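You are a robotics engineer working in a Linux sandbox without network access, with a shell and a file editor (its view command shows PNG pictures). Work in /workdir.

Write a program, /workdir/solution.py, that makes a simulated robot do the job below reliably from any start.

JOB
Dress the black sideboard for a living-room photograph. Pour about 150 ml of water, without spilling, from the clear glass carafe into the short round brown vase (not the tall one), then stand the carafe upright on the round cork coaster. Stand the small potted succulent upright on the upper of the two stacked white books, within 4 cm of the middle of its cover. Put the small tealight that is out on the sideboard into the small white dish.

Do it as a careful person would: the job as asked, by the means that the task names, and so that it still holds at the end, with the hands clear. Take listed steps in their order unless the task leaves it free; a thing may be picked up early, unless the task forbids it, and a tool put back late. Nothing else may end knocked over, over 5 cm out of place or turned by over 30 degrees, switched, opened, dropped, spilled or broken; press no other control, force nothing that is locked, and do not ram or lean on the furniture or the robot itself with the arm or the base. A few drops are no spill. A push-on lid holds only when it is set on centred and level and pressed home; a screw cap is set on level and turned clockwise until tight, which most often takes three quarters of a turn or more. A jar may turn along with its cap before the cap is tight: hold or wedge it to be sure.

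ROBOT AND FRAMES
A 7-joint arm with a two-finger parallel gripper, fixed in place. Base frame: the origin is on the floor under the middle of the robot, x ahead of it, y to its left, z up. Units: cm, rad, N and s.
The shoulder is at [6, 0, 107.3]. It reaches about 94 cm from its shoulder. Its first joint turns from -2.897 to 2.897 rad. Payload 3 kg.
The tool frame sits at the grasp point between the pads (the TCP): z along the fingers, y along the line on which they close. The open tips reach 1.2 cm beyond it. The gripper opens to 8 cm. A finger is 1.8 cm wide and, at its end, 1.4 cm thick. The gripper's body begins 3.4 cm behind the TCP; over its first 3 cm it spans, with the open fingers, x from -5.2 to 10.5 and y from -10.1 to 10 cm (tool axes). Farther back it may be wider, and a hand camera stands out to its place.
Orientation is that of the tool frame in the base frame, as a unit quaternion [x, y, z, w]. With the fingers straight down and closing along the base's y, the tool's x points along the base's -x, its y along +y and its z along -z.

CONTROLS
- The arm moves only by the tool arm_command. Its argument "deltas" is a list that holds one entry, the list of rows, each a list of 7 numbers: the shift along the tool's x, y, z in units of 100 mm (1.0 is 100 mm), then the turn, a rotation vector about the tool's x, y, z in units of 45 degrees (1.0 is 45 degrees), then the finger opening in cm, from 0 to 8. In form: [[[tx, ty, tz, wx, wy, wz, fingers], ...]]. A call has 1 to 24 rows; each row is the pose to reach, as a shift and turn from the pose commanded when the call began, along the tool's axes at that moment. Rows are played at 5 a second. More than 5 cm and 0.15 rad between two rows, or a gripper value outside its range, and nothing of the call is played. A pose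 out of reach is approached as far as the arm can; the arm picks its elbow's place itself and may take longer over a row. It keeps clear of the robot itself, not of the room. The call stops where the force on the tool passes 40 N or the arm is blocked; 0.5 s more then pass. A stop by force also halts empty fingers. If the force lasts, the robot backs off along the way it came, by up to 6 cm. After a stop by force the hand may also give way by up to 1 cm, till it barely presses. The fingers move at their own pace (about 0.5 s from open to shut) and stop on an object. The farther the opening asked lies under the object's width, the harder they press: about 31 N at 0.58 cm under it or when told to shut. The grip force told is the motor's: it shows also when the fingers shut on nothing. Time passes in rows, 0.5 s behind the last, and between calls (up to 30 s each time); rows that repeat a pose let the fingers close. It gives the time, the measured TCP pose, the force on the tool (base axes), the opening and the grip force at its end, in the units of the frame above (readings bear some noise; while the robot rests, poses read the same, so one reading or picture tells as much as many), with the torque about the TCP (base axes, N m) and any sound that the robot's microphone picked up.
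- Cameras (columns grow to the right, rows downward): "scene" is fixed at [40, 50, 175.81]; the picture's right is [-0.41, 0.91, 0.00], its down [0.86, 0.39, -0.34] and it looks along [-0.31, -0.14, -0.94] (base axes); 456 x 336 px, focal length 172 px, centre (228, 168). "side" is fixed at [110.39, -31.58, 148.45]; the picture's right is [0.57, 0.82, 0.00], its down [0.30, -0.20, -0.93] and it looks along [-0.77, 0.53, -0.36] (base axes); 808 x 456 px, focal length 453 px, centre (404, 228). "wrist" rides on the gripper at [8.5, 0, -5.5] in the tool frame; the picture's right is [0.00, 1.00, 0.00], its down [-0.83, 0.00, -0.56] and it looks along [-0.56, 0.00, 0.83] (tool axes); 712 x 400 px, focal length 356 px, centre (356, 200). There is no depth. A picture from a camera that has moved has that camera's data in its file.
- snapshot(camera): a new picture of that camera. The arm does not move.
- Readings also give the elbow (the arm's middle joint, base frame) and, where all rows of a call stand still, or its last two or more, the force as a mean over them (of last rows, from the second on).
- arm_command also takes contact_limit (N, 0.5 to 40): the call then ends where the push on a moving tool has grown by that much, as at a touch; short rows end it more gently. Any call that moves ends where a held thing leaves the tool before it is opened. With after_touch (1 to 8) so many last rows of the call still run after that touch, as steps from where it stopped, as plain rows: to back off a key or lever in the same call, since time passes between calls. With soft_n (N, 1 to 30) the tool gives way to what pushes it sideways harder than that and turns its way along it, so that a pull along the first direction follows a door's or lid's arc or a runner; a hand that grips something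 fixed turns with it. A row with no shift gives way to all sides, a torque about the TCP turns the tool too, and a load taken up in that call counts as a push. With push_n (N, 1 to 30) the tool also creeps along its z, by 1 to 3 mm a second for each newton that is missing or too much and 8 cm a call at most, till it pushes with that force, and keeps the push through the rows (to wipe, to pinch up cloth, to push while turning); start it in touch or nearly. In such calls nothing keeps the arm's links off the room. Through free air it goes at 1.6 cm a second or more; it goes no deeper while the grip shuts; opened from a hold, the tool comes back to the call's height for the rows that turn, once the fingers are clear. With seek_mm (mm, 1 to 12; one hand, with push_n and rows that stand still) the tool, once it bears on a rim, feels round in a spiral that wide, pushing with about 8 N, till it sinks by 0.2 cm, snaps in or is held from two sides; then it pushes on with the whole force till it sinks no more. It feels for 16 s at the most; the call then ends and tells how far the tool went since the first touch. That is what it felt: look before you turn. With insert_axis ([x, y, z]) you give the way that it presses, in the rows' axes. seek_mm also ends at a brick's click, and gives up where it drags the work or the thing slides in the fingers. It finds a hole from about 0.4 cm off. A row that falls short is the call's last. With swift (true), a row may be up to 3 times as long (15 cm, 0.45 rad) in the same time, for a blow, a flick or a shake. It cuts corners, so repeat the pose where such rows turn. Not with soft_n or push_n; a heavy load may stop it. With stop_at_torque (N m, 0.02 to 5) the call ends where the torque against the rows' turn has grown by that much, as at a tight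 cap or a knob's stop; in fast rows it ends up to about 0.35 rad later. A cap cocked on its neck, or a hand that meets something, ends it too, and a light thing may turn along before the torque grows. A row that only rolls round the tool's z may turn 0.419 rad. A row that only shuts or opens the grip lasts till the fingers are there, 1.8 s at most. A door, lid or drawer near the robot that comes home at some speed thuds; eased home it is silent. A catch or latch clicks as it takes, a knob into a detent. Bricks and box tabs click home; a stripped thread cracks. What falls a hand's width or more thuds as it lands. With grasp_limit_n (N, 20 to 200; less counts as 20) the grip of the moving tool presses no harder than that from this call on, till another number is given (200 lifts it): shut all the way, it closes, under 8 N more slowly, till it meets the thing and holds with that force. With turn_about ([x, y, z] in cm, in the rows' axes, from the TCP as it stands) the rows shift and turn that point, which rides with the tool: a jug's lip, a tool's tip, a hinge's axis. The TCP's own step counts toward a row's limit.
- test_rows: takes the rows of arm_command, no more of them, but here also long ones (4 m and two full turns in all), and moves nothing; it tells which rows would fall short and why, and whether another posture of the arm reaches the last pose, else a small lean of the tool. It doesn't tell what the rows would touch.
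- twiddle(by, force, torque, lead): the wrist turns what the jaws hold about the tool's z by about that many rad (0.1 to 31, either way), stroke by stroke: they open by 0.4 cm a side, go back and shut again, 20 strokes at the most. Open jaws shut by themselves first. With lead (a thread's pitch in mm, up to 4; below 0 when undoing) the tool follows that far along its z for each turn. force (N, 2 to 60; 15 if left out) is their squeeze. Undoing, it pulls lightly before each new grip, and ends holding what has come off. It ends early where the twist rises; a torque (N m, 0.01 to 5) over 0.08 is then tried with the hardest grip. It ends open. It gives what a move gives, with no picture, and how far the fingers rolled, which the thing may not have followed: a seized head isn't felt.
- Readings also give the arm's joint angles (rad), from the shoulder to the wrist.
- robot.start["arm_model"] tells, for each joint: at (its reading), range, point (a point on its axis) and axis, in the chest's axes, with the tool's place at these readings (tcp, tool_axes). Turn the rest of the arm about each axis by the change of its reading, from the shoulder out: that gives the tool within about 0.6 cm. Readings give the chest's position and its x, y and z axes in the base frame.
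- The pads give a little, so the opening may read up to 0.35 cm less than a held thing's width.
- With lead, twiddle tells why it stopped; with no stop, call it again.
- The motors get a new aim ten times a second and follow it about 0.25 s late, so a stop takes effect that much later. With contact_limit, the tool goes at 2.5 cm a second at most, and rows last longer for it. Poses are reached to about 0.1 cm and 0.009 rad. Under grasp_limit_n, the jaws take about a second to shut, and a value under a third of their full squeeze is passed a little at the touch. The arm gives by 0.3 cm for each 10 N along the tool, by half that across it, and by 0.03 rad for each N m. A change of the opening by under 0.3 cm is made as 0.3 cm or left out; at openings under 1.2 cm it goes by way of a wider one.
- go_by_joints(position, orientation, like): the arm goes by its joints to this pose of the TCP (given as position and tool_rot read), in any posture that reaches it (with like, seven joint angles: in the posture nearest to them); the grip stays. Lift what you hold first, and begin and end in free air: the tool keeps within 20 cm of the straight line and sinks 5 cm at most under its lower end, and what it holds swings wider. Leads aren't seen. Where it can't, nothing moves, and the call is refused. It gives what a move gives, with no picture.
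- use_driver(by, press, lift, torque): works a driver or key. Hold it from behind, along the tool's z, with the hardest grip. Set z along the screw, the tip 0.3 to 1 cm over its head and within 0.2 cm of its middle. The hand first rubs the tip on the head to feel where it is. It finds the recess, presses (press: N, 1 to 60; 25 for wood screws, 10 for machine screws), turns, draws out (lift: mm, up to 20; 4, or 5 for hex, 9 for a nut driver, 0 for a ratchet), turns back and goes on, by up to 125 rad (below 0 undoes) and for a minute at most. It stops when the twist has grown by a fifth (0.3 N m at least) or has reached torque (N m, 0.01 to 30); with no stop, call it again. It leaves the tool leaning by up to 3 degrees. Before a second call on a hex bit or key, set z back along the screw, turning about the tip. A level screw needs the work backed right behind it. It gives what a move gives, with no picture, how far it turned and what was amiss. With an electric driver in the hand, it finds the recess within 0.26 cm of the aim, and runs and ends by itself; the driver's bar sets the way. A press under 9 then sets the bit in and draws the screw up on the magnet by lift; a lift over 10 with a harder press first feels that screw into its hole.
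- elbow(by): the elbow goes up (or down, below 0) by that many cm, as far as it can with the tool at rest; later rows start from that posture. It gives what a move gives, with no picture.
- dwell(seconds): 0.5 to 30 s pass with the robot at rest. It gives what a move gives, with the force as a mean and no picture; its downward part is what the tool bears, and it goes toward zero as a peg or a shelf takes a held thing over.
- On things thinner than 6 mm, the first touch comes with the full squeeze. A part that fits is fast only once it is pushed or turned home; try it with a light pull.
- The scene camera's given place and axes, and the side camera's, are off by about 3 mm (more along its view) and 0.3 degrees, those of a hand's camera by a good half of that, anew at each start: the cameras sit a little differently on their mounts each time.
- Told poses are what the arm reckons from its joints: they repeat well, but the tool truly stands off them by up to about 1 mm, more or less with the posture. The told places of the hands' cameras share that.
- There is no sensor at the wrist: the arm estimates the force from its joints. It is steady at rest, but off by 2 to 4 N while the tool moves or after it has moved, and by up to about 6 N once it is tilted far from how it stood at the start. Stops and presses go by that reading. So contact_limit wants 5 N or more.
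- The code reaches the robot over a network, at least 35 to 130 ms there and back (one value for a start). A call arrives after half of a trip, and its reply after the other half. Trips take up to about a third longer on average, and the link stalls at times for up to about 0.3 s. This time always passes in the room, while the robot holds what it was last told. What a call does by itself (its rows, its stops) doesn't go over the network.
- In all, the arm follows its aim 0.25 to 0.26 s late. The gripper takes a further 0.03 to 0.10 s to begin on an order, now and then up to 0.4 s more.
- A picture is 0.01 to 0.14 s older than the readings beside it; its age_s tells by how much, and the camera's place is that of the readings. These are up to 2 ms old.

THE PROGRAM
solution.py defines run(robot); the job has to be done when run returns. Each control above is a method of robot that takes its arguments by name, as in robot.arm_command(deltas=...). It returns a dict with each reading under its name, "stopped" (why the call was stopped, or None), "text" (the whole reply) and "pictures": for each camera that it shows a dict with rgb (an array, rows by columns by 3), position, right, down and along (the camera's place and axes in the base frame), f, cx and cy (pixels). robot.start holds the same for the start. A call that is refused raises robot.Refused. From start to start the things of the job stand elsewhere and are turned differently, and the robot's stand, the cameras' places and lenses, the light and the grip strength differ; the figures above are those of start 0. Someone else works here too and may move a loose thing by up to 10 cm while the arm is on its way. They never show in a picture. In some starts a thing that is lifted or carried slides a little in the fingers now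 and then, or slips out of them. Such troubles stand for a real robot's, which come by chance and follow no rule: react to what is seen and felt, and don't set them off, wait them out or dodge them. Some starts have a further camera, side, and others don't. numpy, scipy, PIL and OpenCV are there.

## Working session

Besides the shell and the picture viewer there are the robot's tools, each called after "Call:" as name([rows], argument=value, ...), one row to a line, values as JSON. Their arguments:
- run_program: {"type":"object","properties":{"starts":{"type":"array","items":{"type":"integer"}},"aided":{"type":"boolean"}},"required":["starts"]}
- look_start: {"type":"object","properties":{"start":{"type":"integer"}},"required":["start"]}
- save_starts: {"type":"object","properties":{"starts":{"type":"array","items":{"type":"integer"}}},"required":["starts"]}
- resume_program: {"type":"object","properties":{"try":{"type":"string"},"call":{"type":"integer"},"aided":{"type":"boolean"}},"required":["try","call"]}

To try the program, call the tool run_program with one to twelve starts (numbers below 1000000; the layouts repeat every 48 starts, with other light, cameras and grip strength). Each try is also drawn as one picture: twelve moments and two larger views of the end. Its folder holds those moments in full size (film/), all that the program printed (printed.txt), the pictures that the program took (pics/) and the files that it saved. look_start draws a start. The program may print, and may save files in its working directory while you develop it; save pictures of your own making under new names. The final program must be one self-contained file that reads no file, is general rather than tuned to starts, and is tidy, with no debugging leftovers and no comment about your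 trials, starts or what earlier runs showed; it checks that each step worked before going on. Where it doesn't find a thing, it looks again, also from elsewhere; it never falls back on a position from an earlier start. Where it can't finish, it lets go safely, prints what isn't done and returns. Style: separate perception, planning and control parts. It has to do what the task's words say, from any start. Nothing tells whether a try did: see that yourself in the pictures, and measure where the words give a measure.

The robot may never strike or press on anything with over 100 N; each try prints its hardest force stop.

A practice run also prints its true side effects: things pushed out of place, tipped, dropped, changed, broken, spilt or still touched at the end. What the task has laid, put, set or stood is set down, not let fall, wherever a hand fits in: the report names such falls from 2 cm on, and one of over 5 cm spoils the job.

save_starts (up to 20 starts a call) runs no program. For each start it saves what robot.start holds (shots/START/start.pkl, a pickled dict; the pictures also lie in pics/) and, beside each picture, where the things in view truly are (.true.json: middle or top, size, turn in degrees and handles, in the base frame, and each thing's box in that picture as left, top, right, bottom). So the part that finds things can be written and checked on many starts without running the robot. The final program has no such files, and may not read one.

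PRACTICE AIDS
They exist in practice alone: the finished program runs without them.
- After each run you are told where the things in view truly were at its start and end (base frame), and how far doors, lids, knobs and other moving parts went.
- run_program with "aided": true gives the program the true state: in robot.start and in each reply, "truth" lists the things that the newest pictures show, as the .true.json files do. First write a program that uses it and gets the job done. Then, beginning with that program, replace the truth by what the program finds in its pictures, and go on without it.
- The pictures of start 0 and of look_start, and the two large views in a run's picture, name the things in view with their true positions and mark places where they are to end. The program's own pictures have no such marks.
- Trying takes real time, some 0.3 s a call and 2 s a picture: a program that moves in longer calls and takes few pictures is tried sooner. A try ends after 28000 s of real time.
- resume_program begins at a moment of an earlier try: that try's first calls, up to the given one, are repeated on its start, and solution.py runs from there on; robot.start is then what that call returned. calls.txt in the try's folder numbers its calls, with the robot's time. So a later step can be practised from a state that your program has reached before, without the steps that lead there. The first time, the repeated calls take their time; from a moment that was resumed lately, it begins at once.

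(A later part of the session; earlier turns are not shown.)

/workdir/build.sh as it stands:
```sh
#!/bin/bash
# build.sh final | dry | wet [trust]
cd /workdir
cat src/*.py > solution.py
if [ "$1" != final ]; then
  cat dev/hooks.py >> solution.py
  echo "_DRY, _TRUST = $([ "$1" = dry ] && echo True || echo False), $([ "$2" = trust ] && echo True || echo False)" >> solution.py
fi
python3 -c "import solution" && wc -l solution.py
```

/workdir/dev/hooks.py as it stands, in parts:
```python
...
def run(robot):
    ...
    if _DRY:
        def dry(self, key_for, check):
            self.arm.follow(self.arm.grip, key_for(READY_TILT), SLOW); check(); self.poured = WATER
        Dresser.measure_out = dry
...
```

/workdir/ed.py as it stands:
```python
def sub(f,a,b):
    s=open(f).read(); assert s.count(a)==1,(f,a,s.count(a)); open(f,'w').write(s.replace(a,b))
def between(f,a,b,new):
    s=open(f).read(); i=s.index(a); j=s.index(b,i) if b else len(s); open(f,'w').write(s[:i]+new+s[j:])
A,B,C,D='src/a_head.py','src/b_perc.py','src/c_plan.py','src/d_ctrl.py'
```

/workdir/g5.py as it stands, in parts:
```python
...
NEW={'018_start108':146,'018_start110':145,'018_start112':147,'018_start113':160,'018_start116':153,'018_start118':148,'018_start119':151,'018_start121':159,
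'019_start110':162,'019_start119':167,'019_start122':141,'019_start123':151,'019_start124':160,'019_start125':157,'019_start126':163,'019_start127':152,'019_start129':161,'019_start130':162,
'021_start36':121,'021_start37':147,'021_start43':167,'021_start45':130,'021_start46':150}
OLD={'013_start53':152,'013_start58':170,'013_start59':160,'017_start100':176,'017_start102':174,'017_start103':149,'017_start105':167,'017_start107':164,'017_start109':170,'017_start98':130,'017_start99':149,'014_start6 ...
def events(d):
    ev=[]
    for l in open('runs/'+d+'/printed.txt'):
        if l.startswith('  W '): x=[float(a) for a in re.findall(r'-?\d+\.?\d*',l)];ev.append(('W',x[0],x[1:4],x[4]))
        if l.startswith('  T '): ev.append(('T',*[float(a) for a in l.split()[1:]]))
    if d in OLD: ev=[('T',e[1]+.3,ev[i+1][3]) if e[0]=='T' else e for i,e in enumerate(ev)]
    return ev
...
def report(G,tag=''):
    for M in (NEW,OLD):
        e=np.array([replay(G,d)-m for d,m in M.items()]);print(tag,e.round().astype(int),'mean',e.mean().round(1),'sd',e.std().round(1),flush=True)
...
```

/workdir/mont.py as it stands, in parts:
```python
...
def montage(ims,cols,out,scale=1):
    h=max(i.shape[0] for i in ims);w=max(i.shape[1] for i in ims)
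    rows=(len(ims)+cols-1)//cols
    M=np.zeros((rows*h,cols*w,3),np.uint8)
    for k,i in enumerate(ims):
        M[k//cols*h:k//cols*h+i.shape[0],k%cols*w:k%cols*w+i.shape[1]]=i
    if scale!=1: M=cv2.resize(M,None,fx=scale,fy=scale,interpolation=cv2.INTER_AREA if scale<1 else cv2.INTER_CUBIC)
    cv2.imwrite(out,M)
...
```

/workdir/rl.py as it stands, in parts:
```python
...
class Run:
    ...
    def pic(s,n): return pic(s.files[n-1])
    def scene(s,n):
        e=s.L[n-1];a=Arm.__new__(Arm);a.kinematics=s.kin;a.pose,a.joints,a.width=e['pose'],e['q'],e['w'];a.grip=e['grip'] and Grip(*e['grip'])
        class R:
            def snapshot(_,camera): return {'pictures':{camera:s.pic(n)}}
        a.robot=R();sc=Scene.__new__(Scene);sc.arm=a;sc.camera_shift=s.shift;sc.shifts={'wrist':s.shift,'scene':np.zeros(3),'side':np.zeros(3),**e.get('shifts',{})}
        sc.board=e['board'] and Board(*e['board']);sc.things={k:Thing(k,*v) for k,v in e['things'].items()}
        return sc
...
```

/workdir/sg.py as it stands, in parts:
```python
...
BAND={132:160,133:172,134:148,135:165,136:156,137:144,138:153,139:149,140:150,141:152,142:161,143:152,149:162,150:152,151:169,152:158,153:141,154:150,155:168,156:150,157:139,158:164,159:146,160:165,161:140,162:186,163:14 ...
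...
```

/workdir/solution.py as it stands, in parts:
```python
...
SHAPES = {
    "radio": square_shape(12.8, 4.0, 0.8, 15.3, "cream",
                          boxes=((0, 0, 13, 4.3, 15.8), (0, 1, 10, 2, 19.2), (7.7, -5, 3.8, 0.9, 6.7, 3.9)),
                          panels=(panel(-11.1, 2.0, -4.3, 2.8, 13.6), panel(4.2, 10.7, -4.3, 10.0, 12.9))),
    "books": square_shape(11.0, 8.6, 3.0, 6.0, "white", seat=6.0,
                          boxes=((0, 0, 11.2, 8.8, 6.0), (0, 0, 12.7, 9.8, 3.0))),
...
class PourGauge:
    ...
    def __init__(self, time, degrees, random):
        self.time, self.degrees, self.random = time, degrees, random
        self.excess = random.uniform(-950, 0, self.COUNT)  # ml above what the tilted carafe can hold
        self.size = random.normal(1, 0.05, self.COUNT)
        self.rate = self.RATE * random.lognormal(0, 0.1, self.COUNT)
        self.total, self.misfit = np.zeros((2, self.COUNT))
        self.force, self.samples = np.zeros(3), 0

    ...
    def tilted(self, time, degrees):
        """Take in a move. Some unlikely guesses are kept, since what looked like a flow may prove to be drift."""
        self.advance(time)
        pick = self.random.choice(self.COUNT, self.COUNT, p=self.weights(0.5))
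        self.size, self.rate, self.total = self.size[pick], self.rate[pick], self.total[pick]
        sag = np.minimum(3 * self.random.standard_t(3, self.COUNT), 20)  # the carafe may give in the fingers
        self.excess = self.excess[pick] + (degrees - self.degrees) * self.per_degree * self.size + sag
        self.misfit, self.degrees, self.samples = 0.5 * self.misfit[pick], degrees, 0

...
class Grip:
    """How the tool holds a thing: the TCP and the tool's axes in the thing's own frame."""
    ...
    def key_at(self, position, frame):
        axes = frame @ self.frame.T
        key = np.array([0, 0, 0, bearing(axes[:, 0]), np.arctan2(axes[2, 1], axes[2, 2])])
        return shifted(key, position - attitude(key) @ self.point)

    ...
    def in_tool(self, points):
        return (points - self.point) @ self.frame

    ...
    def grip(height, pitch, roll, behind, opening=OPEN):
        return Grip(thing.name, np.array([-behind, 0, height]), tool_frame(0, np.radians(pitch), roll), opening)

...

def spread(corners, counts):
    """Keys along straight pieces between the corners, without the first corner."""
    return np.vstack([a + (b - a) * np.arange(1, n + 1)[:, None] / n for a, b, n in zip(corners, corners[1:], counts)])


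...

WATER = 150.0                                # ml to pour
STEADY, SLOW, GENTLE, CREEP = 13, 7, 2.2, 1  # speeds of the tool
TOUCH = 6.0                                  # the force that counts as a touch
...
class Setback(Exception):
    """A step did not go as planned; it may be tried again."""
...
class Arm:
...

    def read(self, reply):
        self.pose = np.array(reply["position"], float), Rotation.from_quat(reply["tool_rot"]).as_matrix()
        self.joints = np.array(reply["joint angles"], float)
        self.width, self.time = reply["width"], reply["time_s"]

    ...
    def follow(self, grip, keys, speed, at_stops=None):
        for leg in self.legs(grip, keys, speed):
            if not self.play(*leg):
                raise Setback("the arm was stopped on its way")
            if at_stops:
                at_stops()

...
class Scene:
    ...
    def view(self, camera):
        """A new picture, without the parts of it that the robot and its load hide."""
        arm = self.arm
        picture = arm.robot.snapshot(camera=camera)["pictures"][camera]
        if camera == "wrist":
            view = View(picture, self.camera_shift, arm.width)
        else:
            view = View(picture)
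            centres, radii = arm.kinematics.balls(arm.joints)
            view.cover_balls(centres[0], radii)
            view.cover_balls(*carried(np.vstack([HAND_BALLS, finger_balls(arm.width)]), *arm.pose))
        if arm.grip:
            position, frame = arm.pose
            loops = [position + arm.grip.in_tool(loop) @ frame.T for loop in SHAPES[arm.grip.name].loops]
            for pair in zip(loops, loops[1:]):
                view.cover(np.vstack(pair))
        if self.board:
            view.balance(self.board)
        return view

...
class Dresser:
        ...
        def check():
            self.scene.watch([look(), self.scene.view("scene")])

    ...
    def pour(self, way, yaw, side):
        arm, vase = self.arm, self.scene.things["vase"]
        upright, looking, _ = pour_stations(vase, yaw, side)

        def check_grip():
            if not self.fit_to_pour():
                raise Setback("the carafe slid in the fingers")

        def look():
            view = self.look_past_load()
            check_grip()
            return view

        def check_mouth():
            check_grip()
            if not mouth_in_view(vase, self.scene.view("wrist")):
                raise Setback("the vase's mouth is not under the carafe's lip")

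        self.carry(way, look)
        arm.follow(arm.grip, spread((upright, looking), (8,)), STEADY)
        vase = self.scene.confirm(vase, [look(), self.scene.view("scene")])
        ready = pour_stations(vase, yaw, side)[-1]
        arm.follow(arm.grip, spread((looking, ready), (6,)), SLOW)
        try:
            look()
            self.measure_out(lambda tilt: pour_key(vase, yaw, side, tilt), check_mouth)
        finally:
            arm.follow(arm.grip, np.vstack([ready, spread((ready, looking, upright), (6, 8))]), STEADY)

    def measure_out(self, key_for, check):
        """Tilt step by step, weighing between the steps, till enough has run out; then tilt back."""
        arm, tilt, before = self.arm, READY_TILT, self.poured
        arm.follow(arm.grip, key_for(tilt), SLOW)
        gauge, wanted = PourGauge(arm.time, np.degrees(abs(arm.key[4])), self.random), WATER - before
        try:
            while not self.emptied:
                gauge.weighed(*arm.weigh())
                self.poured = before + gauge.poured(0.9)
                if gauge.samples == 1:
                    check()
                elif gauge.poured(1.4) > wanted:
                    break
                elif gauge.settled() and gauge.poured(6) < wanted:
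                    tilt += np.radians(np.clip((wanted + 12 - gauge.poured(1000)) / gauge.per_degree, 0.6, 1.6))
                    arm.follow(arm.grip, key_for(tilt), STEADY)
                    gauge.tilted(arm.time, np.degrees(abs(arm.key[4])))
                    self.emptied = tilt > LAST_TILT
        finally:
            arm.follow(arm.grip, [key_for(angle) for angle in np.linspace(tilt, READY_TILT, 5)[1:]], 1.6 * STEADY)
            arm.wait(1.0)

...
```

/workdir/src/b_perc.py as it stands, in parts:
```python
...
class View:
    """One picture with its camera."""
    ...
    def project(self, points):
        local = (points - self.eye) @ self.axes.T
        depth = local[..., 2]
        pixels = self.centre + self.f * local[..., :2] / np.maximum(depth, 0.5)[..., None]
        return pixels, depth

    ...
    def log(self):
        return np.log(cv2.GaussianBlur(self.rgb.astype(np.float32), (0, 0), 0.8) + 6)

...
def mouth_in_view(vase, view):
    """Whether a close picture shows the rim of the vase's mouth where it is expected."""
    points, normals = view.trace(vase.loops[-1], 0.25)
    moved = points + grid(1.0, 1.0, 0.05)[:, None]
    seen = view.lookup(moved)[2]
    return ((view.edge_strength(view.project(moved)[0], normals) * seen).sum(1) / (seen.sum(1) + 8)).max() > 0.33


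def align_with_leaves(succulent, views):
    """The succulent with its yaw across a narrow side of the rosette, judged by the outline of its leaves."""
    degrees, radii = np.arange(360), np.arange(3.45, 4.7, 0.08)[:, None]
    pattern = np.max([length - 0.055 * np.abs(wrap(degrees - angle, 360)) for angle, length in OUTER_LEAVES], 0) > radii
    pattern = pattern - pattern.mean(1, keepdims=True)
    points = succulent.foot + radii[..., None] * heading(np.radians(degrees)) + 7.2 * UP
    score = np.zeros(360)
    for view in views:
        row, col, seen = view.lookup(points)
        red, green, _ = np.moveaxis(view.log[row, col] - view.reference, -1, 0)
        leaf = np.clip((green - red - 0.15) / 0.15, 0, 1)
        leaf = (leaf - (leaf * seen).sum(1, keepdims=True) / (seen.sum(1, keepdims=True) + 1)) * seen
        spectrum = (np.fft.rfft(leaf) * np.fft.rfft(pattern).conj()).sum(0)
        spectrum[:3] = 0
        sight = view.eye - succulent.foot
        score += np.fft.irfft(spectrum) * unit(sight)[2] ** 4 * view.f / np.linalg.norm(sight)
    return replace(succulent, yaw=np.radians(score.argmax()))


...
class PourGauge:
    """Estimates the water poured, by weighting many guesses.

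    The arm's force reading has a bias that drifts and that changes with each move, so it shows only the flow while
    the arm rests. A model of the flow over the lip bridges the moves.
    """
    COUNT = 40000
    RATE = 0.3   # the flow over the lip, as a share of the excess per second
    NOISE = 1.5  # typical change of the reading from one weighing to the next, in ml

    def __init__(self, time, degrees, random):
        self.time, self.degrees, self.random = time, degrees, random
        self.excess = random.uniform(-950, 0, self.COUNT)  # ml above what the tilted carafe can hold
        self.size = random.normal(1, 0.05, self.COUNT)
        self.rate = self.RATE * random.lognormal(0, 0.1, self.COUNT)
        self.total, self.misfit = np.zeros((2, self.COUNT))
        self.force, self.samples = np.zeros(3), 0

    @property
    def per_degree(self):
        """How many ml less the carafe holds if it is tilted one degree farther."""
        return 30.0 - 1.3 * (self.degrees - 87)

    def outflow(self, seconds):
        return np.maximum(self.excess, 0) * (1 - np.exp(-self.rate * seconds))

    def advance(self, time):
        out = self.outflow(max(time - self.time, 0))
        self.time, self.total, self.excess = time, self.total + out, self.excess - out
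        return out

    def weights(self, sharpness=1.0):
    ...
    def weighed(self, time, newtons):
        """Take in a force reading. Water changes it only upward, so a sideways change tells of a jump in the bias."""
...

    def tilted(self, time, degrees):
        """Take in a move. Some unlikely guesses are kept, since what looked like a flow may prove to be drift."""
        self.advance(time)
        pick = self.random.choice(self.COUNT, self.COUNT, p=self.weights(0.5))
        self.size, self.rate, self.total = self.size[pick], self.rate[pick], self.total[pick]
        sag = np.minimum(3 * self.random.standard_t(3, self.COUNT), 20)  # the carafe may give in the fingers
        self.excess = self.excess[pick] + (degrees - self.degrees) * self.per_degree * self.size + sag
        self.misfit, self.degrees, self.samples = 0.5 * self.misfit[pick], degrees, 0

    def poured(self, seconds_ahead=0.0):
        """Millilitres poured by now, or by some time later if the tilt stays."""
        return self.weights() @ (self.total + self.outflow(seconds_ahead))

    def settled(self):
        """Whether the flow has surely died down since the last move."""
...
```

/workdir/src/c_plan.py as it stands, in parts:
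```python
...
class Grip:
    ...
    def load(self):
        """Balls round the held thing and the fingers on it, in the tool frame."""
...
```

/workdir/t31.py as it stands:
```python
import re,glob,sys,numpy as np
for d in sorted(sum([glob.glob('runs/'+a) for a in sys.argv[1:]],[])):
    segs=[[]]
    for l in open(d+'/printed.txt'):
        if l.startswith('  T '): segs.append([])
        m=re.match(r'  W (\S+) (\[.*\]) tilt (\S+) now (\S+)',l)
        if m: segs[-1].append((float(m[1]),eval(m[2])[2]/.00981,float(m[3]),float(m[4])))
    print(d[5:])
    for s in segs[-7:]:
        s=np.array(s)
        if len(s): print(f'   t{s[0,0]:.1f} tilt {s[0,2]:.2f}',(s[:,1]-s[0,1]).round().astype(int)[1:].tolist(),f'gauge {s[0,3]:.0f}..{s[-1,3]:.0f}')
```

```bash
cd /workdir && export OMP_NUM_THREADS=1 OPENBLAS_NUM_THREADS=1 && cp v/final_v2.py solution.py && python3 lv2.py 028_start167 028_start170 028_start172 028_start161 028_start155 028_start157 | cut -d'|' -f1; cat > fl.py <<'E'
# flicker between wrist pictures at rest during a pour
from rl import *
def segs(r):
    out=[]
    for n,e in enumerate(r.L,1):
        if e['phase']=='measure_out' and e['cam']=='wrist':
            a=np.degrees(abs(Grip(*e['grip']).key_at(*e['pose'])[4]))
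            if not out or abs(a-out[-1][0])>.25: out.append((a,[]))
            out[-1][1].append(n)
    return [s for s in out if len(s[1])>2]
def diff(r,a,b):
    A,B=(cv2.GaussianBlur(np.float32(r.pic(n)['rgb']).mean(2),(0,0),1.5) for n in (a,b))
    return np.abs(A-B*A.mean()/B.mean())
if __name__=='__main__':
    ims=[]
    for s in sys.argv[1:]:
        r=Run('028_start'+s);print(s)
        for a,ns in segs(r)[-7:-2]:
            print(f'  {a:.1f} quick',(diff(r,ns[0],ns[1])>8).sum(),'slow',[int((diff(r,p,q)>8).sum()) for p,q in zip(ns[2:],ns[3:])])
            if s in sys.argv[1:3] and len(ims)<10: ims.append(cv2.cvtColor(np.uint8(np.clip(diff(r,ns[2],ns[3])*16,0,255)),cv2.COLOR_GRAY2BGR))
    montage(ims,5,'v/a.jpg',.42)
E
python3 fl.py 167 170 172 161 155 157
```

```text
028_start167 band 4.19 (2) -> 2.33 (2) drop 1.86 = 161 ml 
028_start170 band 3.58 (3) -> 1.64 (5) drop 1.94 = 168 ml 
028_start172 band 4.04 (3) -> 2.16 (6) drop 1.87 = 162 ml 
028_start161 band 3.89 (7) -> 2.21 (5) drop 1.68 = 146 ml 
028_start155 band 4.71 (2) -> 2.61 (3) drop 2.10 = 182 ml 
028_start157 band 3.87 (2) -> 2.13 (5) drop 1.74 = 150 ml 
167
  81.3 quick 21 slow [25, 38]
  83.0 quick 0 slow [0, 15]
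  84.4 quick 0 slow [5, 0]
  86.1 quick 9291 slow [9507, 9448, 6595, 6471, 5516, 4687, 5263, 3974]
  87.6 quick 6634 slow [11101, 8032, 8478, 5414, 6875, 7765, 6189, 3491, 4054]
170
  82.8 quick 1836 slow [0, 31, 475]
  84.2 quick 2441 slow [792, 18]
  86.2 quick 8950 slow [9270, 7394, 10015, 9802, 7420, 5129, 5522]
  87.4 quick 11300 slow [10948, 10295, 9186, 9900, 8592, 9226, 7116, 6803]
  89.0 quick 8051 slow [9498, 8176, 7822, 8481, 9219, 9268, 6428, 8040]
172
  81.3 quick 24 slow [9, 0]
  82.7 quick 3 slow [3, 0]
  84.3 quick 1726 slow [3804, 3401]
  86.1 quick 6561 slow [7857, 9212, 8183, 7589, 7535, 6986, 5877, 5177]
  87.7 quick 9046 slow [7104, 9880, 6263, 6121, 4342, 3352, 4556, 4539]
161
  81.1 quick 0 slow [0, 14]
  82.8 quick 0 slow [2, 0, 10, 9]
  84.5 quick 826 slow [5457, 11, 26]
  86.1 quick 10590 slow [14064, 10497, 8759, 9227, 10264, 5758, 4421, 5033, 6086]
  87.6 quick 8559 slow [11928, 7650, 8365, 5772, 6299, 8374, 8019]
155
  79.7 quick 20 slow [2, 0]
  81.3 quick 1 slow [7, 0]
  82.5 quick 0 slow [39, 37]
  84.5 quick 7253 slow [5339, 8264, 7062, 7092, 8578, 5211, 4032, 5416]
  86.1 quick 7657 slow [8400, 8712, 8659, 6484, 5061, 4205, 3539, 5044]
157
  81.1 quick 0 slow [0, 3, 6]
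  83.1 quick 0 slow [0, 0]
  84.1 quick 0 slow [0, 0, 0, 0]
  86.1 quick 4836 slow [5426, 5913, 6143, 6073, 5280, 3871, 3075, 3473]
  87.4 quick 3729 slow [9344, 5724, 4420, 5162, 3062, 3745, 2548, 2932]
```

View /workdir/v/a.jpg

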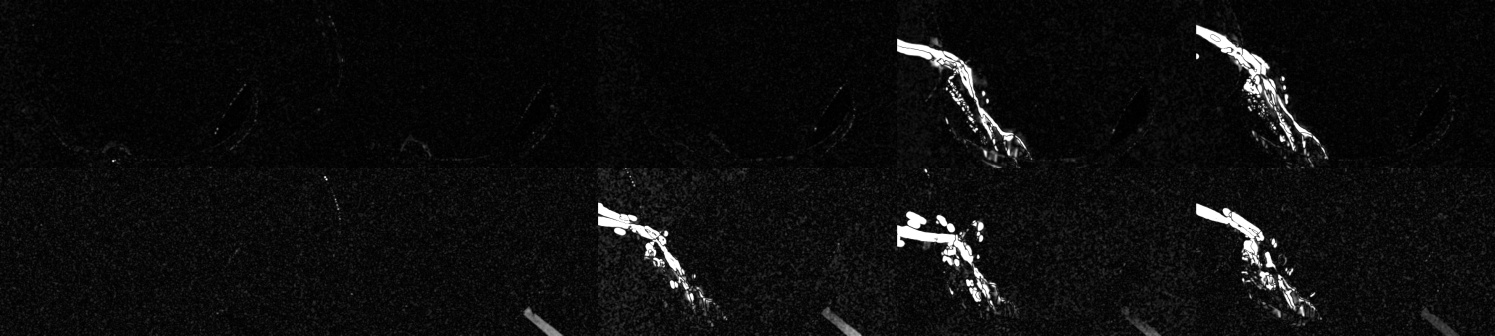

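```bash
cd /workdir && export OMP_NUM_THREADS=1 OPENBLAS_NUM_THREADS=1 && python3 t31.py '028_*' | grep -v -E "tilt (7|80|81|82)" ; cat > on.py <<'E'
# seen onset (change along the neck's lowest line from step to step) against the measured amount
from rl import *
from sg import BAND
B={sorted(glob.glob(f'runs/02[567]*start{s}'))[-1]:b for s,b in BAND.items()}
def tilt(p): return np.degrees(np.arctan2(abs(p['right'][2]),-(0.8268*p['down'][2]+0.5626*p['along'][2])))
def one(d):
    calls=[l.split() for l in open(d+'/calls.txt')];t=[float(c[1]) for c in calls];k=[c[3] for c in calls]
    snaps=[i for i in range(2,len(k)-1) if k[i]=='snapshot' and k[i-1]=='dwell' and k[i-2]=='arm_command'][-9:]
    j=snaps[-1]+1
    while k[j]=='dwell': j+=1
    fs=[f for f in sorted(glob.glob(d+'/pics/*_wrist.png')) if abs(json.load(open(f[:-3]+'json'))['right'][2])>.93][-9:]
    P=[pic(f) for f in fs];E=[]
    for p in P:
        g=cv2.GaussianBlur(np.sqrt(np.float32(p['rgb']).mean(2)+6),(0,0),1.3)
        if p['right'][2]<0: g=g[:,::-1]
        E.append(g-cv2.GaussianBlur(g,(0,0),6))
    m=np.zeros((400,712),np.uint8);cv2.fillPoly(m,[np.int32([(140,150),(195,150),(255,290),(200,290)])],1);m=m>0
    ch=[int((abs(a-b)[m]>.3).sum())-int((abs(a-b)[m[:,::-1]]>.3).sum()) for a,b in zip(E,E[1:])]
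    return dict(t=[t[i-2] for i in snaps],end=t[j-1],tilt=[tilt(p) for p in P],ch=[0]+ch,band=B[d])
if __name__=='__main__':
    R={d:one(d) for d in B};pickle.dump(R,open('on.pkl','wb'))
E
python3 on.py && cat > on2.py <<'E'
import pickle,numpy as np
R=pickle.load(open('on.pkl','rb'))
def pour(r,on,p=1.,c=.3,k=31.,q=.65):
    cap=lambda a:-(k*(a-87)-q*(a-87)**2);V=cap(on);tot=0*on
    for t in np.arange(r['t'][0],r['end']+.65,.1):
        a=r['tilt'][np.searchsorted(np.array(r['t'])-.3,t,'right')-1];o=c*25*(np.maximum(V-cap(a),0)/25)**p*.1;V=V-o;tot=tot+o
    return tot
if __name__=='__main__':
  on=np.arange(78,93,.02);out=[]
  for d,r in R.items():
    x=on[abs(pour(r,on)-r['band']).argmin()]
    out.append((d[-3:],' '.join(f'{a-x:+.1f}:{c}' for a,c in zip(r['tilt'],r['ch']) if -3.3<a-x<1.9)))
  for a,b in zip(out[::2],out[1::2]): print(a[0],a[1].ljust(42),b[0],b[1])
E
python3 on2.py
```

```text
028_start155
   t130.1 tilt 84.54 [9, 14, 20, 24, 27, 28, 31, 34] gauge 2..37
   t142.2 tilt 86.10 [12, 19, 23, 29, 29, 29, 28, 29] gauge 49..83
   t154.6 tilt 87.60 [14, 22, 28, 32, 35, 34, 34, 34] gauge 95..132
   t166.8 tilt 88.51 [7, 12] gauge 137..149
028_start157
   t115.7 tilt 83.08 [-1, -4] gauge 3..0
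   t120.5 tilt 84.12 [3, 5, 8, 6] gauge 1..3
   t127.5 tilt 86.12 [14, 19, 25, 25, 25, 28, 28, 29] gauge 9..46
   t139.4 tilt 87.45 [10, 17, 23, 31, 34, 31, 34, 33] gauge 57..90
   t151.3 tilt 89.06 [13, 20, 23, 28, 30, 33, 36, 38] gauge 101..136
   t163.2 tilt 90.35 [7] gauge 145..153
028_start161
   t114.7 tilt 84.48 [1, 3, 4] gauge 3..1
   t120.0 tilt 86.11 [14, 23, 29, 32, 36, 37, 37, 37, 36] gauge 2..58
   t132.2 tilt 87.59 [15, 24, 29, 31, 31, 30, 30] gauge 68..103
   t142.1 tilt 89.15 [8, 14, 19, 25, 28, 30, 31, 31] gauge 115..147
   t153.1 tilt 89.69 [6] gauge 151..157
028_start167
   t198.2 tilt 83.04 [0, 0] gauge 1..0
   t202.8 tilt 84.36 [1, 2] gauge 1..0
   t207.3 tilt 86.14 [-15, -8, -4, 0, 2, 4, 6, 5] gauge 1..44
   t218.8 tilt 87.61 [13, 22, 28, 33, 35, 36, 38, 40, 38] gauge 58..98
   t231.8 tilt 89.12 [13, 20, 25, 30, 34, 36, 37, 35] gauge 108..144
   t243.7 tilt 89.73 [3] gauge 149..153
028_start170
   t128.2 tilt 84.19 [1, -1] gauge 4..0
   t132.9 tilt 86.21 [8, 12, 16, 18, 16, 17, 21] gauge 2..28
   t143.8 tilt 87.40 [8, 14, 16, 19, 22, 22, 23, 24] gauge 36..62
   t155.8 tilt 89.00 [11, 17, 20, 22, 24, 27, 27, 30] gauge 73..103
   t168.1 tilt 90.71 [9, 16, 22, 27, 25, 23, 21, 23] gauge 114..145
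   t180.4 tilt 91.55 [7] gauge 150..158
028_start172
   t167.6 tilt 84.32 [-1, 0] gauge 1..0
   t172.3 tilt 86.09 [14, 20, 25, 28, 31, 34, 35, 33] gauge 1..47
   t184.8 tilt 87.72 [14, 22, 29, 35, 38, 38, 38, 39] gauge 60..96
   t196.9 tilt 89.10 [11, 19, 23, 29, 29, 31, 34, 36] gauge 108..142
   t209.2 tilt 89.85 [2] gauge 147..151
132 -2.9:381 -1.6:393 +0.1:808 +1.9:3648       133 -1.9:841 -0.5:572 +0.8:295
134 -3.2:3 -1.4:-199 +0.3:1652 +1.8:4041       135 -3.2:8 -1.9:0 +0.0:480 +1.5:1769
136 -1.6:2 -0.5:192 +1.6:2789                  137 -3.0:0 -1.2:0 +0.5:436 +1.7:1900
138 -1.9:0 -0.4:0 +1.6:2652                    139 -3.0:25 -1.6:18 +0.5:1757 +1.6:3463
140 -3.2:0 -1.7:0 -0.4:267 +1.7:3164           141 -3.2:0 -1.1:0 -0.0:41 +1.9:3681
142 -2.9:0 -1.4:14 -0.1:503 +1.9:2335          143 -2.0:8 -0.5:1062 +0.7:3536
149 -1.7:0 -0.2:0 +1.7:1322                    150 -1.5:781 -0.5:124 +1.3:2873
151 -2.6:-7 -1.4:5 +0.5:1812                   152 -2.2:0 -0.6:-3 +1.0:842
153 -1.9:0 -0.5:0 +0.8:0                       154 -1.7:0 +0.0:635 +1.5:1675
155 -3.2:-3 -1.8:0 -0.1:0 +1.4:2487            156 -3.3:206 -2.3:315 -0.3:575 +1.5:2841
157 -2.3:0 -0.8:0 +0.8:2797                    158 -2.9:-2 -1.4:14 +0.5:1257 +1.8:3344
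159 -2.1:52 -0.7:100 +1.2:3182                 160 -2.7:85 -0.9:339 +0.6:3227
161 -2.2:0 -0.3:2162 +1.0:3953                 162 -1.8:4055 -0.9:235 +1.4:2747
163 -1.8:0 +0.1:110 +1.7:1683                  164 -2.4:11 -1.0:0 +0.4:341
165 -3.2:-12 -1.2:18 +0.5:2029                 166 -2.5:0 -1.3:4 +0.0:519
167 -3.3:0 -1.2:188 -0.3:0 +1.8:3473           168 -2.2:0 -0.7:0 +1.1:738
169 -1.9:3 -0.6:0 +1.2:822                     170 -2.2:0 -0.8:32 +0.8:703
171 -2.2:0 -0.9:0 +0.8:189                     172 -1.9:-2 -0.3:0 +0.9:2382
```

```bash
cd /workdir && export OMP_NUM_THREADS=1 OPENBLAS_NUM_THREADS=1 && md5sum solution.py && diff -rq src src_bak5; python3 - <<'E'
from ed import *
sub(B,'''def align_with_leaves(''','''def stream_in_view(rim, first, second):
    """Whether water runs over the carafe's rim: between two views at rest, its lowest point flickers, not its top."""
    change = cv2.GaussianBlur(np.sqrt(first.rgb.mean(2) + 6) - np.sqrt(second.rgb.mean(2) + 6), (0, 0), 1.5)
    change = np.abs(change - cv2.GaussianBlur(change, (0, 0), 8))
    rows, cols = np.nonzero(change > max(0.25, 7 * np.median(change)))
    pixels, depths = first.project(rim[np.argsort(rim[:, 2])[[0, -1]]])
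    low, high = (np.sum(np.hypot(cols - col, rows - row) < radius) / (np.pi * radius ** 2)
                 for (col, row), radius in zip(pixels, 1.5 * first.f / depths))
    return low > 0.015 + 3 * high


def align_with_leaves(''')
sub(B,'''    the arm rests. A model of the flow over the lip bridges the moves.
''','''    the arm rests. The camera tells when the flow sets in, and a model of the flow over the lip bridges the moves.
''')
sub(B,'''    def tilted(self, time, degrees):''','''    def watched(self, running):
        """Take in whether the camera shows a stream; it may be wrong either way."""
        chance = np.interp(self.excess, [-3, 3], [0.03, 0.88])
        self.misfit -= np.log(chance if running else 1 - chance)

    def tilted(self, time, degrees):''')
sub(C,'''def spread(corners, counts):''','''def tilt_step(degrees, poured, left):
    """Degrees to tilt on by, given the water poured and left to pour, as degrees. Fine steps bracket the flow's ends."""
    return np.clip(min(max(poured, np.interp(degrees, [76, 81], [1.6, 0.6])), left + 0.4), 0.6, 1.6)


def spread(corners, counts):''')
sub(D,'''    def read(self, reply):''','''    @property
    def load_loops(self):
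        position, frame = self.pose
        return [position + self.grip.in_tool(loop) @ frame.T for loop in SHAPES[self.grip.name].loops]

    def read(self, reply):''')
sub(D,'''            position, frame = arm.pose
            loops = [position + arm.grip.in_tool(loop) @ frame.T for loop in SHAPES[arm.grip.name].loops]
''','''            loops = arm.load_loops
''')
sub(D,'''        def check_mouth():
            check_grip()
            if not mouth_in_view(vase, self.scene.view("wrist")):
                raise Setback("the vase's mouth is not under the carafe's lip")
''','''        def look_at_mouth():
            check_grip()
            view = self.scene.view("wrist")
            if not mouth_in_view(vase, view):
                raise Setback("the vase's mouth is not under the carafe's lip")
            return view
''')
sub(D,'tilt), check_mouth)','tilt), look_at_mouth)')
sub(D,'''key_for, check):
        """Tilt step by step, weighing between the steps,''','''key_for, look):
        """Tilt step by step, weighing and looking between the steps,''')
between(D,'''                if gauge.samples == 1:
                    check()''','''                    arm.follow(arm.grip, key_for(tilt), STEADY)''','''                if gauge.samples == 1:
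                    view = look()
                elif gauge.poured(1.4) > wanted - NEAR_ENOUGH * gauge.settled():
                    break
                elif gauge.samples == 2:
                    gauge.watched(stream_in_view(arm.load_loops[-1], view, self.scene.view("wrist")))
                elif gauge.settled():
                    coming = gauge.poured(np.inf)
                    tilt += np.radians(tilt_step(gauge.degrees, gauge.per_degree, coming, wanted - coming))
''')
between(C,'def tilt_step','def spread','''def tilt_step(degrees, per_degree, poured, left):
    """Degrees to tilt on by: fine steps where the flow may set in and where it has to end, larger ones elsewhere."""
    bold = max(np.interp(degrees, [76, 81], [1.6, 0.6]), poured / per_degree)
    return np.clip(min(bold, left / per_degree + 0.4), 0.6, 1.6)


''')
sub(D,'''WATER = 150.0                                # ml to pour
''','''WATER, NEAR_ENOUGH = 150.0, 6.0              # ml to pour, and a lack that is not worth a further tilt
''')
E
sed -i 's/def dry(self, key_for, check)/def dry(self, key_for, check)/' dev/hooks.py; cat src/*.py | awk 'length>120'; cat > fl2.py <<'E'
from fl import *
import inspect
src=open('src/b_perc.py').read();s=src[src.index('def stream_in_view'):src.index('def align_with_leaves')]
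exec(s.replace('stream_in_view','raw').replace('return low >','return low, high, np.median(change), low >'))
for a in sys.argv[1:]:
    r=Run(a);o=[];t=time.time();n=0
    for ang,ns in segs(r):
        rim=r.scene(ns[0]).arm.load_loops[-1];V=[View(r.pic(n),r.shift,6.7) for n in ns[2:]]
        x=np.array([raw(rim,p,q) for p,q in zip(V,V[1:])]);n+=len(x)
        if len(x): o.append(f'{ang:.1f}:{100*x[0,0]:.1f}({100*x[:,0].min():.0f}-{100*x[:,0].max():.0f})'+(f'/h{100*x[:,1].max():.1f}' if x[:,1].max()>.001 else ''))
    print(a[-3:],' '.join(o),f'med {x[0,2]:.3f}')
E
python3 fl2.py 028_start167 028_start170 028_start172 028_start161 028_start155 028_start157
cat > g8.py <<'E'
from g5 import *
segs=[]
for d in list({**NEW,**OLD})+[f'028_start{s}' for s in (167,170,172,161,155,157)]:
    cur=[]
    for e in events(d):
        if e[0]=='T':
            if len(cur)>1: segs.append(np.diff(cur,axis=0))
            cur=[]
        elif e[3]<81.6: cur.append(e[2])
later=np.vstack([s[1:] for s in segs]);R=np.random.default_rng(1)
PourGauge.COUNT=10000
def loop(eye,sag=0,lo=82):
    on,k,rate=R.uniform(lo,88),R.normal(1,.04),.3*R.lognormal(0,.12);cap=lambda a:-k*(31*(a-87)-.65*(a-87)**2)
    t,cmd,tot,V=0,70.,0,cap(on);true=70.;g=PourGauge(0,70.,R);b=np.zeros(3);nz=[np.zeros(3)]+list(segs[R.integers(len(segs))]);off=0
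    def run(dt):
        nonlocal t,tot,V;o=max(V-cap(true),0)*(1-np.exp(-rate*dt));t+=dt;tot+=o;V-=o
    while cmd<102:
        run(.75 if not g.samples else 1.05);b=b+(nz.pop(0) if nz else later[R.integers(len(later))]);g.weighed(t,b+[0,0,tot*.00981])
        if g.samples==1: continue
        if g.poured(1.4)>150-6*g.settled()*(eye!='old'): break
        if g.samples==2:
            if eye!='old': g.watched({'good':V-cap(true)>R.normal(0,3),'blind':False,'always':True}[eye])
        elif g.settled():
            c=g.poured(np.inf);cmd+=np.clip((162-c)/g.per_degree,.6,1.6) if eye=='old' else tilt_step(g.degrees,g.per_degree,c,150-c)
            run(.6);m=cmd+R.normal(0,.22)
            if tot>40: off=sag
            true=m+R.normal(0,.08)-off;run(.25);g.tilted(t,m);b=R.normal(0,1,3);nz=[np.zeros(3)]+list(segs[R.integers(len(segs))])
    run(.9);return tot,t
for a,n in ((('old',),300),(('good',),300),(('blind',),80),(('always',),80),(('good',2),60),(('good',0,72),80)):
    x,t=np.array([loop(*a) for _ in range(n)]).T;print(a,x.mean().round(),x.std().round(1),np.percentile(x,[0,1,5,95,99,100]).round(),t.mean().round(),flush=True)
E
timeout 500 python3 g8.py
```

```text
b6688daa26254e2d0171ae8c87a19537  solution.py
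167 79.4:0.0(0-0)/h0.1 81.3:0.0(0-0)/h0.3 83.0:0.0(0-0)/h0.1 84.4:0.0(0-0)/h0.1 86.1:27.7(13-29)/h2.5 87.6:34.5(18-35)/h0.6 89.1:26.8(22-36)/h0.7 89.7:36.6(37-37)/h0.2 med 0.013
170 80.0:0.0(0-0) 81.1:0.1(0-0)/h0.5 82.8:0.0(0-0) 84.2:0.2(0-0) 86.2:33.1(17-44)/h0.5 87.4:44.6(22-45)/h0.2 89.0:34.5(20-39)/h0.4 90.7:38.6(19-39)/h1.1 91.5:34.3(34-34) med 0.028
172 79.5:0.0(0-0) 81.3:0.0(0-0) 82.7:0.0(0-0)/h0.5 84.3:16.2(13-16) 86.1:27.5(24-37) 87.7:25.0(19-39) 89.1:40.5(27-41) 89.9:24.2(24-24) med 0.023
161 79.7:0.0(0-0) 81.1:0.0(0-0) 82.8:0.0(0-0) 84.5:19.2(0-19) 86.1:35.4(12-35) 87.6:28.4(22-28) 89.1:35.5(17-35) 89.7:23.1(23-23) med 0.010
155 78.0:0.0(0-0) 79.7:0.0(0-0) 81.3:0.0(0-0) 82.5:0.0(0-0) 84.5:22.5(16-32)/h0.2 86.1:23.8(17-25) 87.6:27.2(13-32)/h0.3 88.5:23.4(23-25) med 0.019
157 78.0:0.0(0-0) 79.6:0.0(0-0) 81.1:0.0(0-0) 83.1:0.0(0-0) 84.1:0.0(0-0) 86.1:24.5(13-27) 87.4:29.8(10-30) 89.1:26.3(17-29) 90.3:22.2(22-22) med 0.012
('old',) 161.0 10.6 [132. 136. 145. 179. 187. 210.] 80.0
('good',) 157.0 9.2 [134. 137. 142. 171. 181. 186.] 105.0
('blind',) 167.0 15.1 [127. 135. 148. 195. 201. 208.] 108.0
('always',) 133.0 16.2 [ 81.  95. 101. 153. 156. 156.] 128.0
('good', 2) 157.0 14.0 [130. 133. 136. 176. 190. 200.] 111.0
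('good', 0, 72) 156.0 9.9 [133. 134. 138. 171. 176. 187.] 74.0
```

```bash
cd /workdir && export OMP_NUM_THREADS=1 OPENBLAS_NUM_THREADS=1 && python3 - <<'E'
from ed import *
sub(B,'return low > 0.015 + 3 * high','return low > 0.03 + 2 * high')
sub(B,'self.size = random.normal(1, 0.05, self.COUNT)','self.size = random.normal(1, 0.03, self.COUNT)')
sub(B,'np.minimum(3 * self.random.standard_t(3, self.COUNT), 20)','np.minimum(1.5 * self.random.standard_t(2, self.COUNT), 20)')
sub('g8.py','R.normal(1,.04)','R.normal(.97,.025)')
sub('g8.py','run(.6);m=','run(.75);m=');sub('g8.py','run(.25);g.tilted','run(.1);g.tilted')
sub('g8.py',"(('old',),300),","")
E
timeout 500 python3 g8.py; python3 - <<'E'
from g5 import *
report(PourGauge,'no eye')
E
./build.sh final; awk 'length>120' solution.py; cp solution.py v/final_v3.py; sed -n '/def measure_out/,/# ----- the job/p' solution.py
```

```text
('good',) 149.0 7.7 [128. 133. 137. 163. 167. 185.] 104.0
('blind',) 161.0 14.4 [140. 141. 143. 187. 200. 213.] 109.0
('always',) 130.0 15.0 [ 89.  94. 102. 147. 157. 162.] 125.0
('good', 2) 150.0 13.5 [100. 115. 130. 172. 183. 184.] 115.0
('good', 0, 72) 150.0 9.0 [131. 132. 135. 165. 174. 175.] 74.0
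no eye [ -4   4   0   0  -9   2  -9  -2  -1 -17   2   5 -29  -5 -12   0   5   8   8   0 -16 -12  -5] mean -3.8 sd 8.8
no eye [  2 -24 -25  -9 -14 -11 -17 -12 -35  16   5  10  -7  -4  -1  -1 -16] mean -8.4 sd 12.7
1769 solution.py
    def measure_out(self, key_for, look):
        """Tilt step by step, weighing and looking between the steps, till enough has run out; then tilt back."""
        arm, tilt, before = self.arm, READY_TILT, self.poured
        arm.follow(arm.grip, key_for(tilt), SLOW)
        gauge, wanted = PourGauge(arm.time, np.degrees(abs(arm.key[4])), self.random), WATER - before
        try:
            while not self.emptied:
                gauge.weighed(*arm.weigh())
                self.poured = before + gauge.poured(0.9)
                if gauge.samples == 1:
                    view = look()
                elif gauge.poured(1.4) > wanted - NEAR_ENOUGH * gauge.settled():
                    break
                elif gauge.samples == 2:
                    gauge.watched(stream_in_view(arm.load_loops[-1], view, self.scene.view("wrist")))
                elif gauge.settled():
                    coming = gauge.poured(np.inf)
                    tilt += np.radians(tilt_step(gauge.degrees, gauge.per_degree, coming, wanted - coming))
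                    arm.follow(arm.grip, key_for(tilt), STEADY)
                    gauge.tilted(arm.time, np.degrees(abs(arm.key[4])))
                    self.emptied = tilt > LAST_TILT
        finally:
            arm.follow(arm.grip, [key_for(angle) for angle in np.linspace(tilt, READY_TILT, 5)[1:]], 1.6 * STEADY)
            arm.wait(1.0)

    # ----- the job
```

```bash
cd /workdir && cat src/*.py | md5sum && md5sum solution.py v/final_v3.py v/final_v2.py && ls runs | tail -3 && grep -n "development hooks" solution.py; rm -rf src_bak6; cp -r src src_bak6
```

```text
6685cb61dfda876dad547eab944b8497  -
6685cb61dfda876dad547eab944b8497  solution.py
6685cb61dfda876dad547eab944b8497  v/final_v3.py
b6688daa26254e2d0171ae8c87a19537  v/final_v2.py
028_start167
028_start170
028_start172
```

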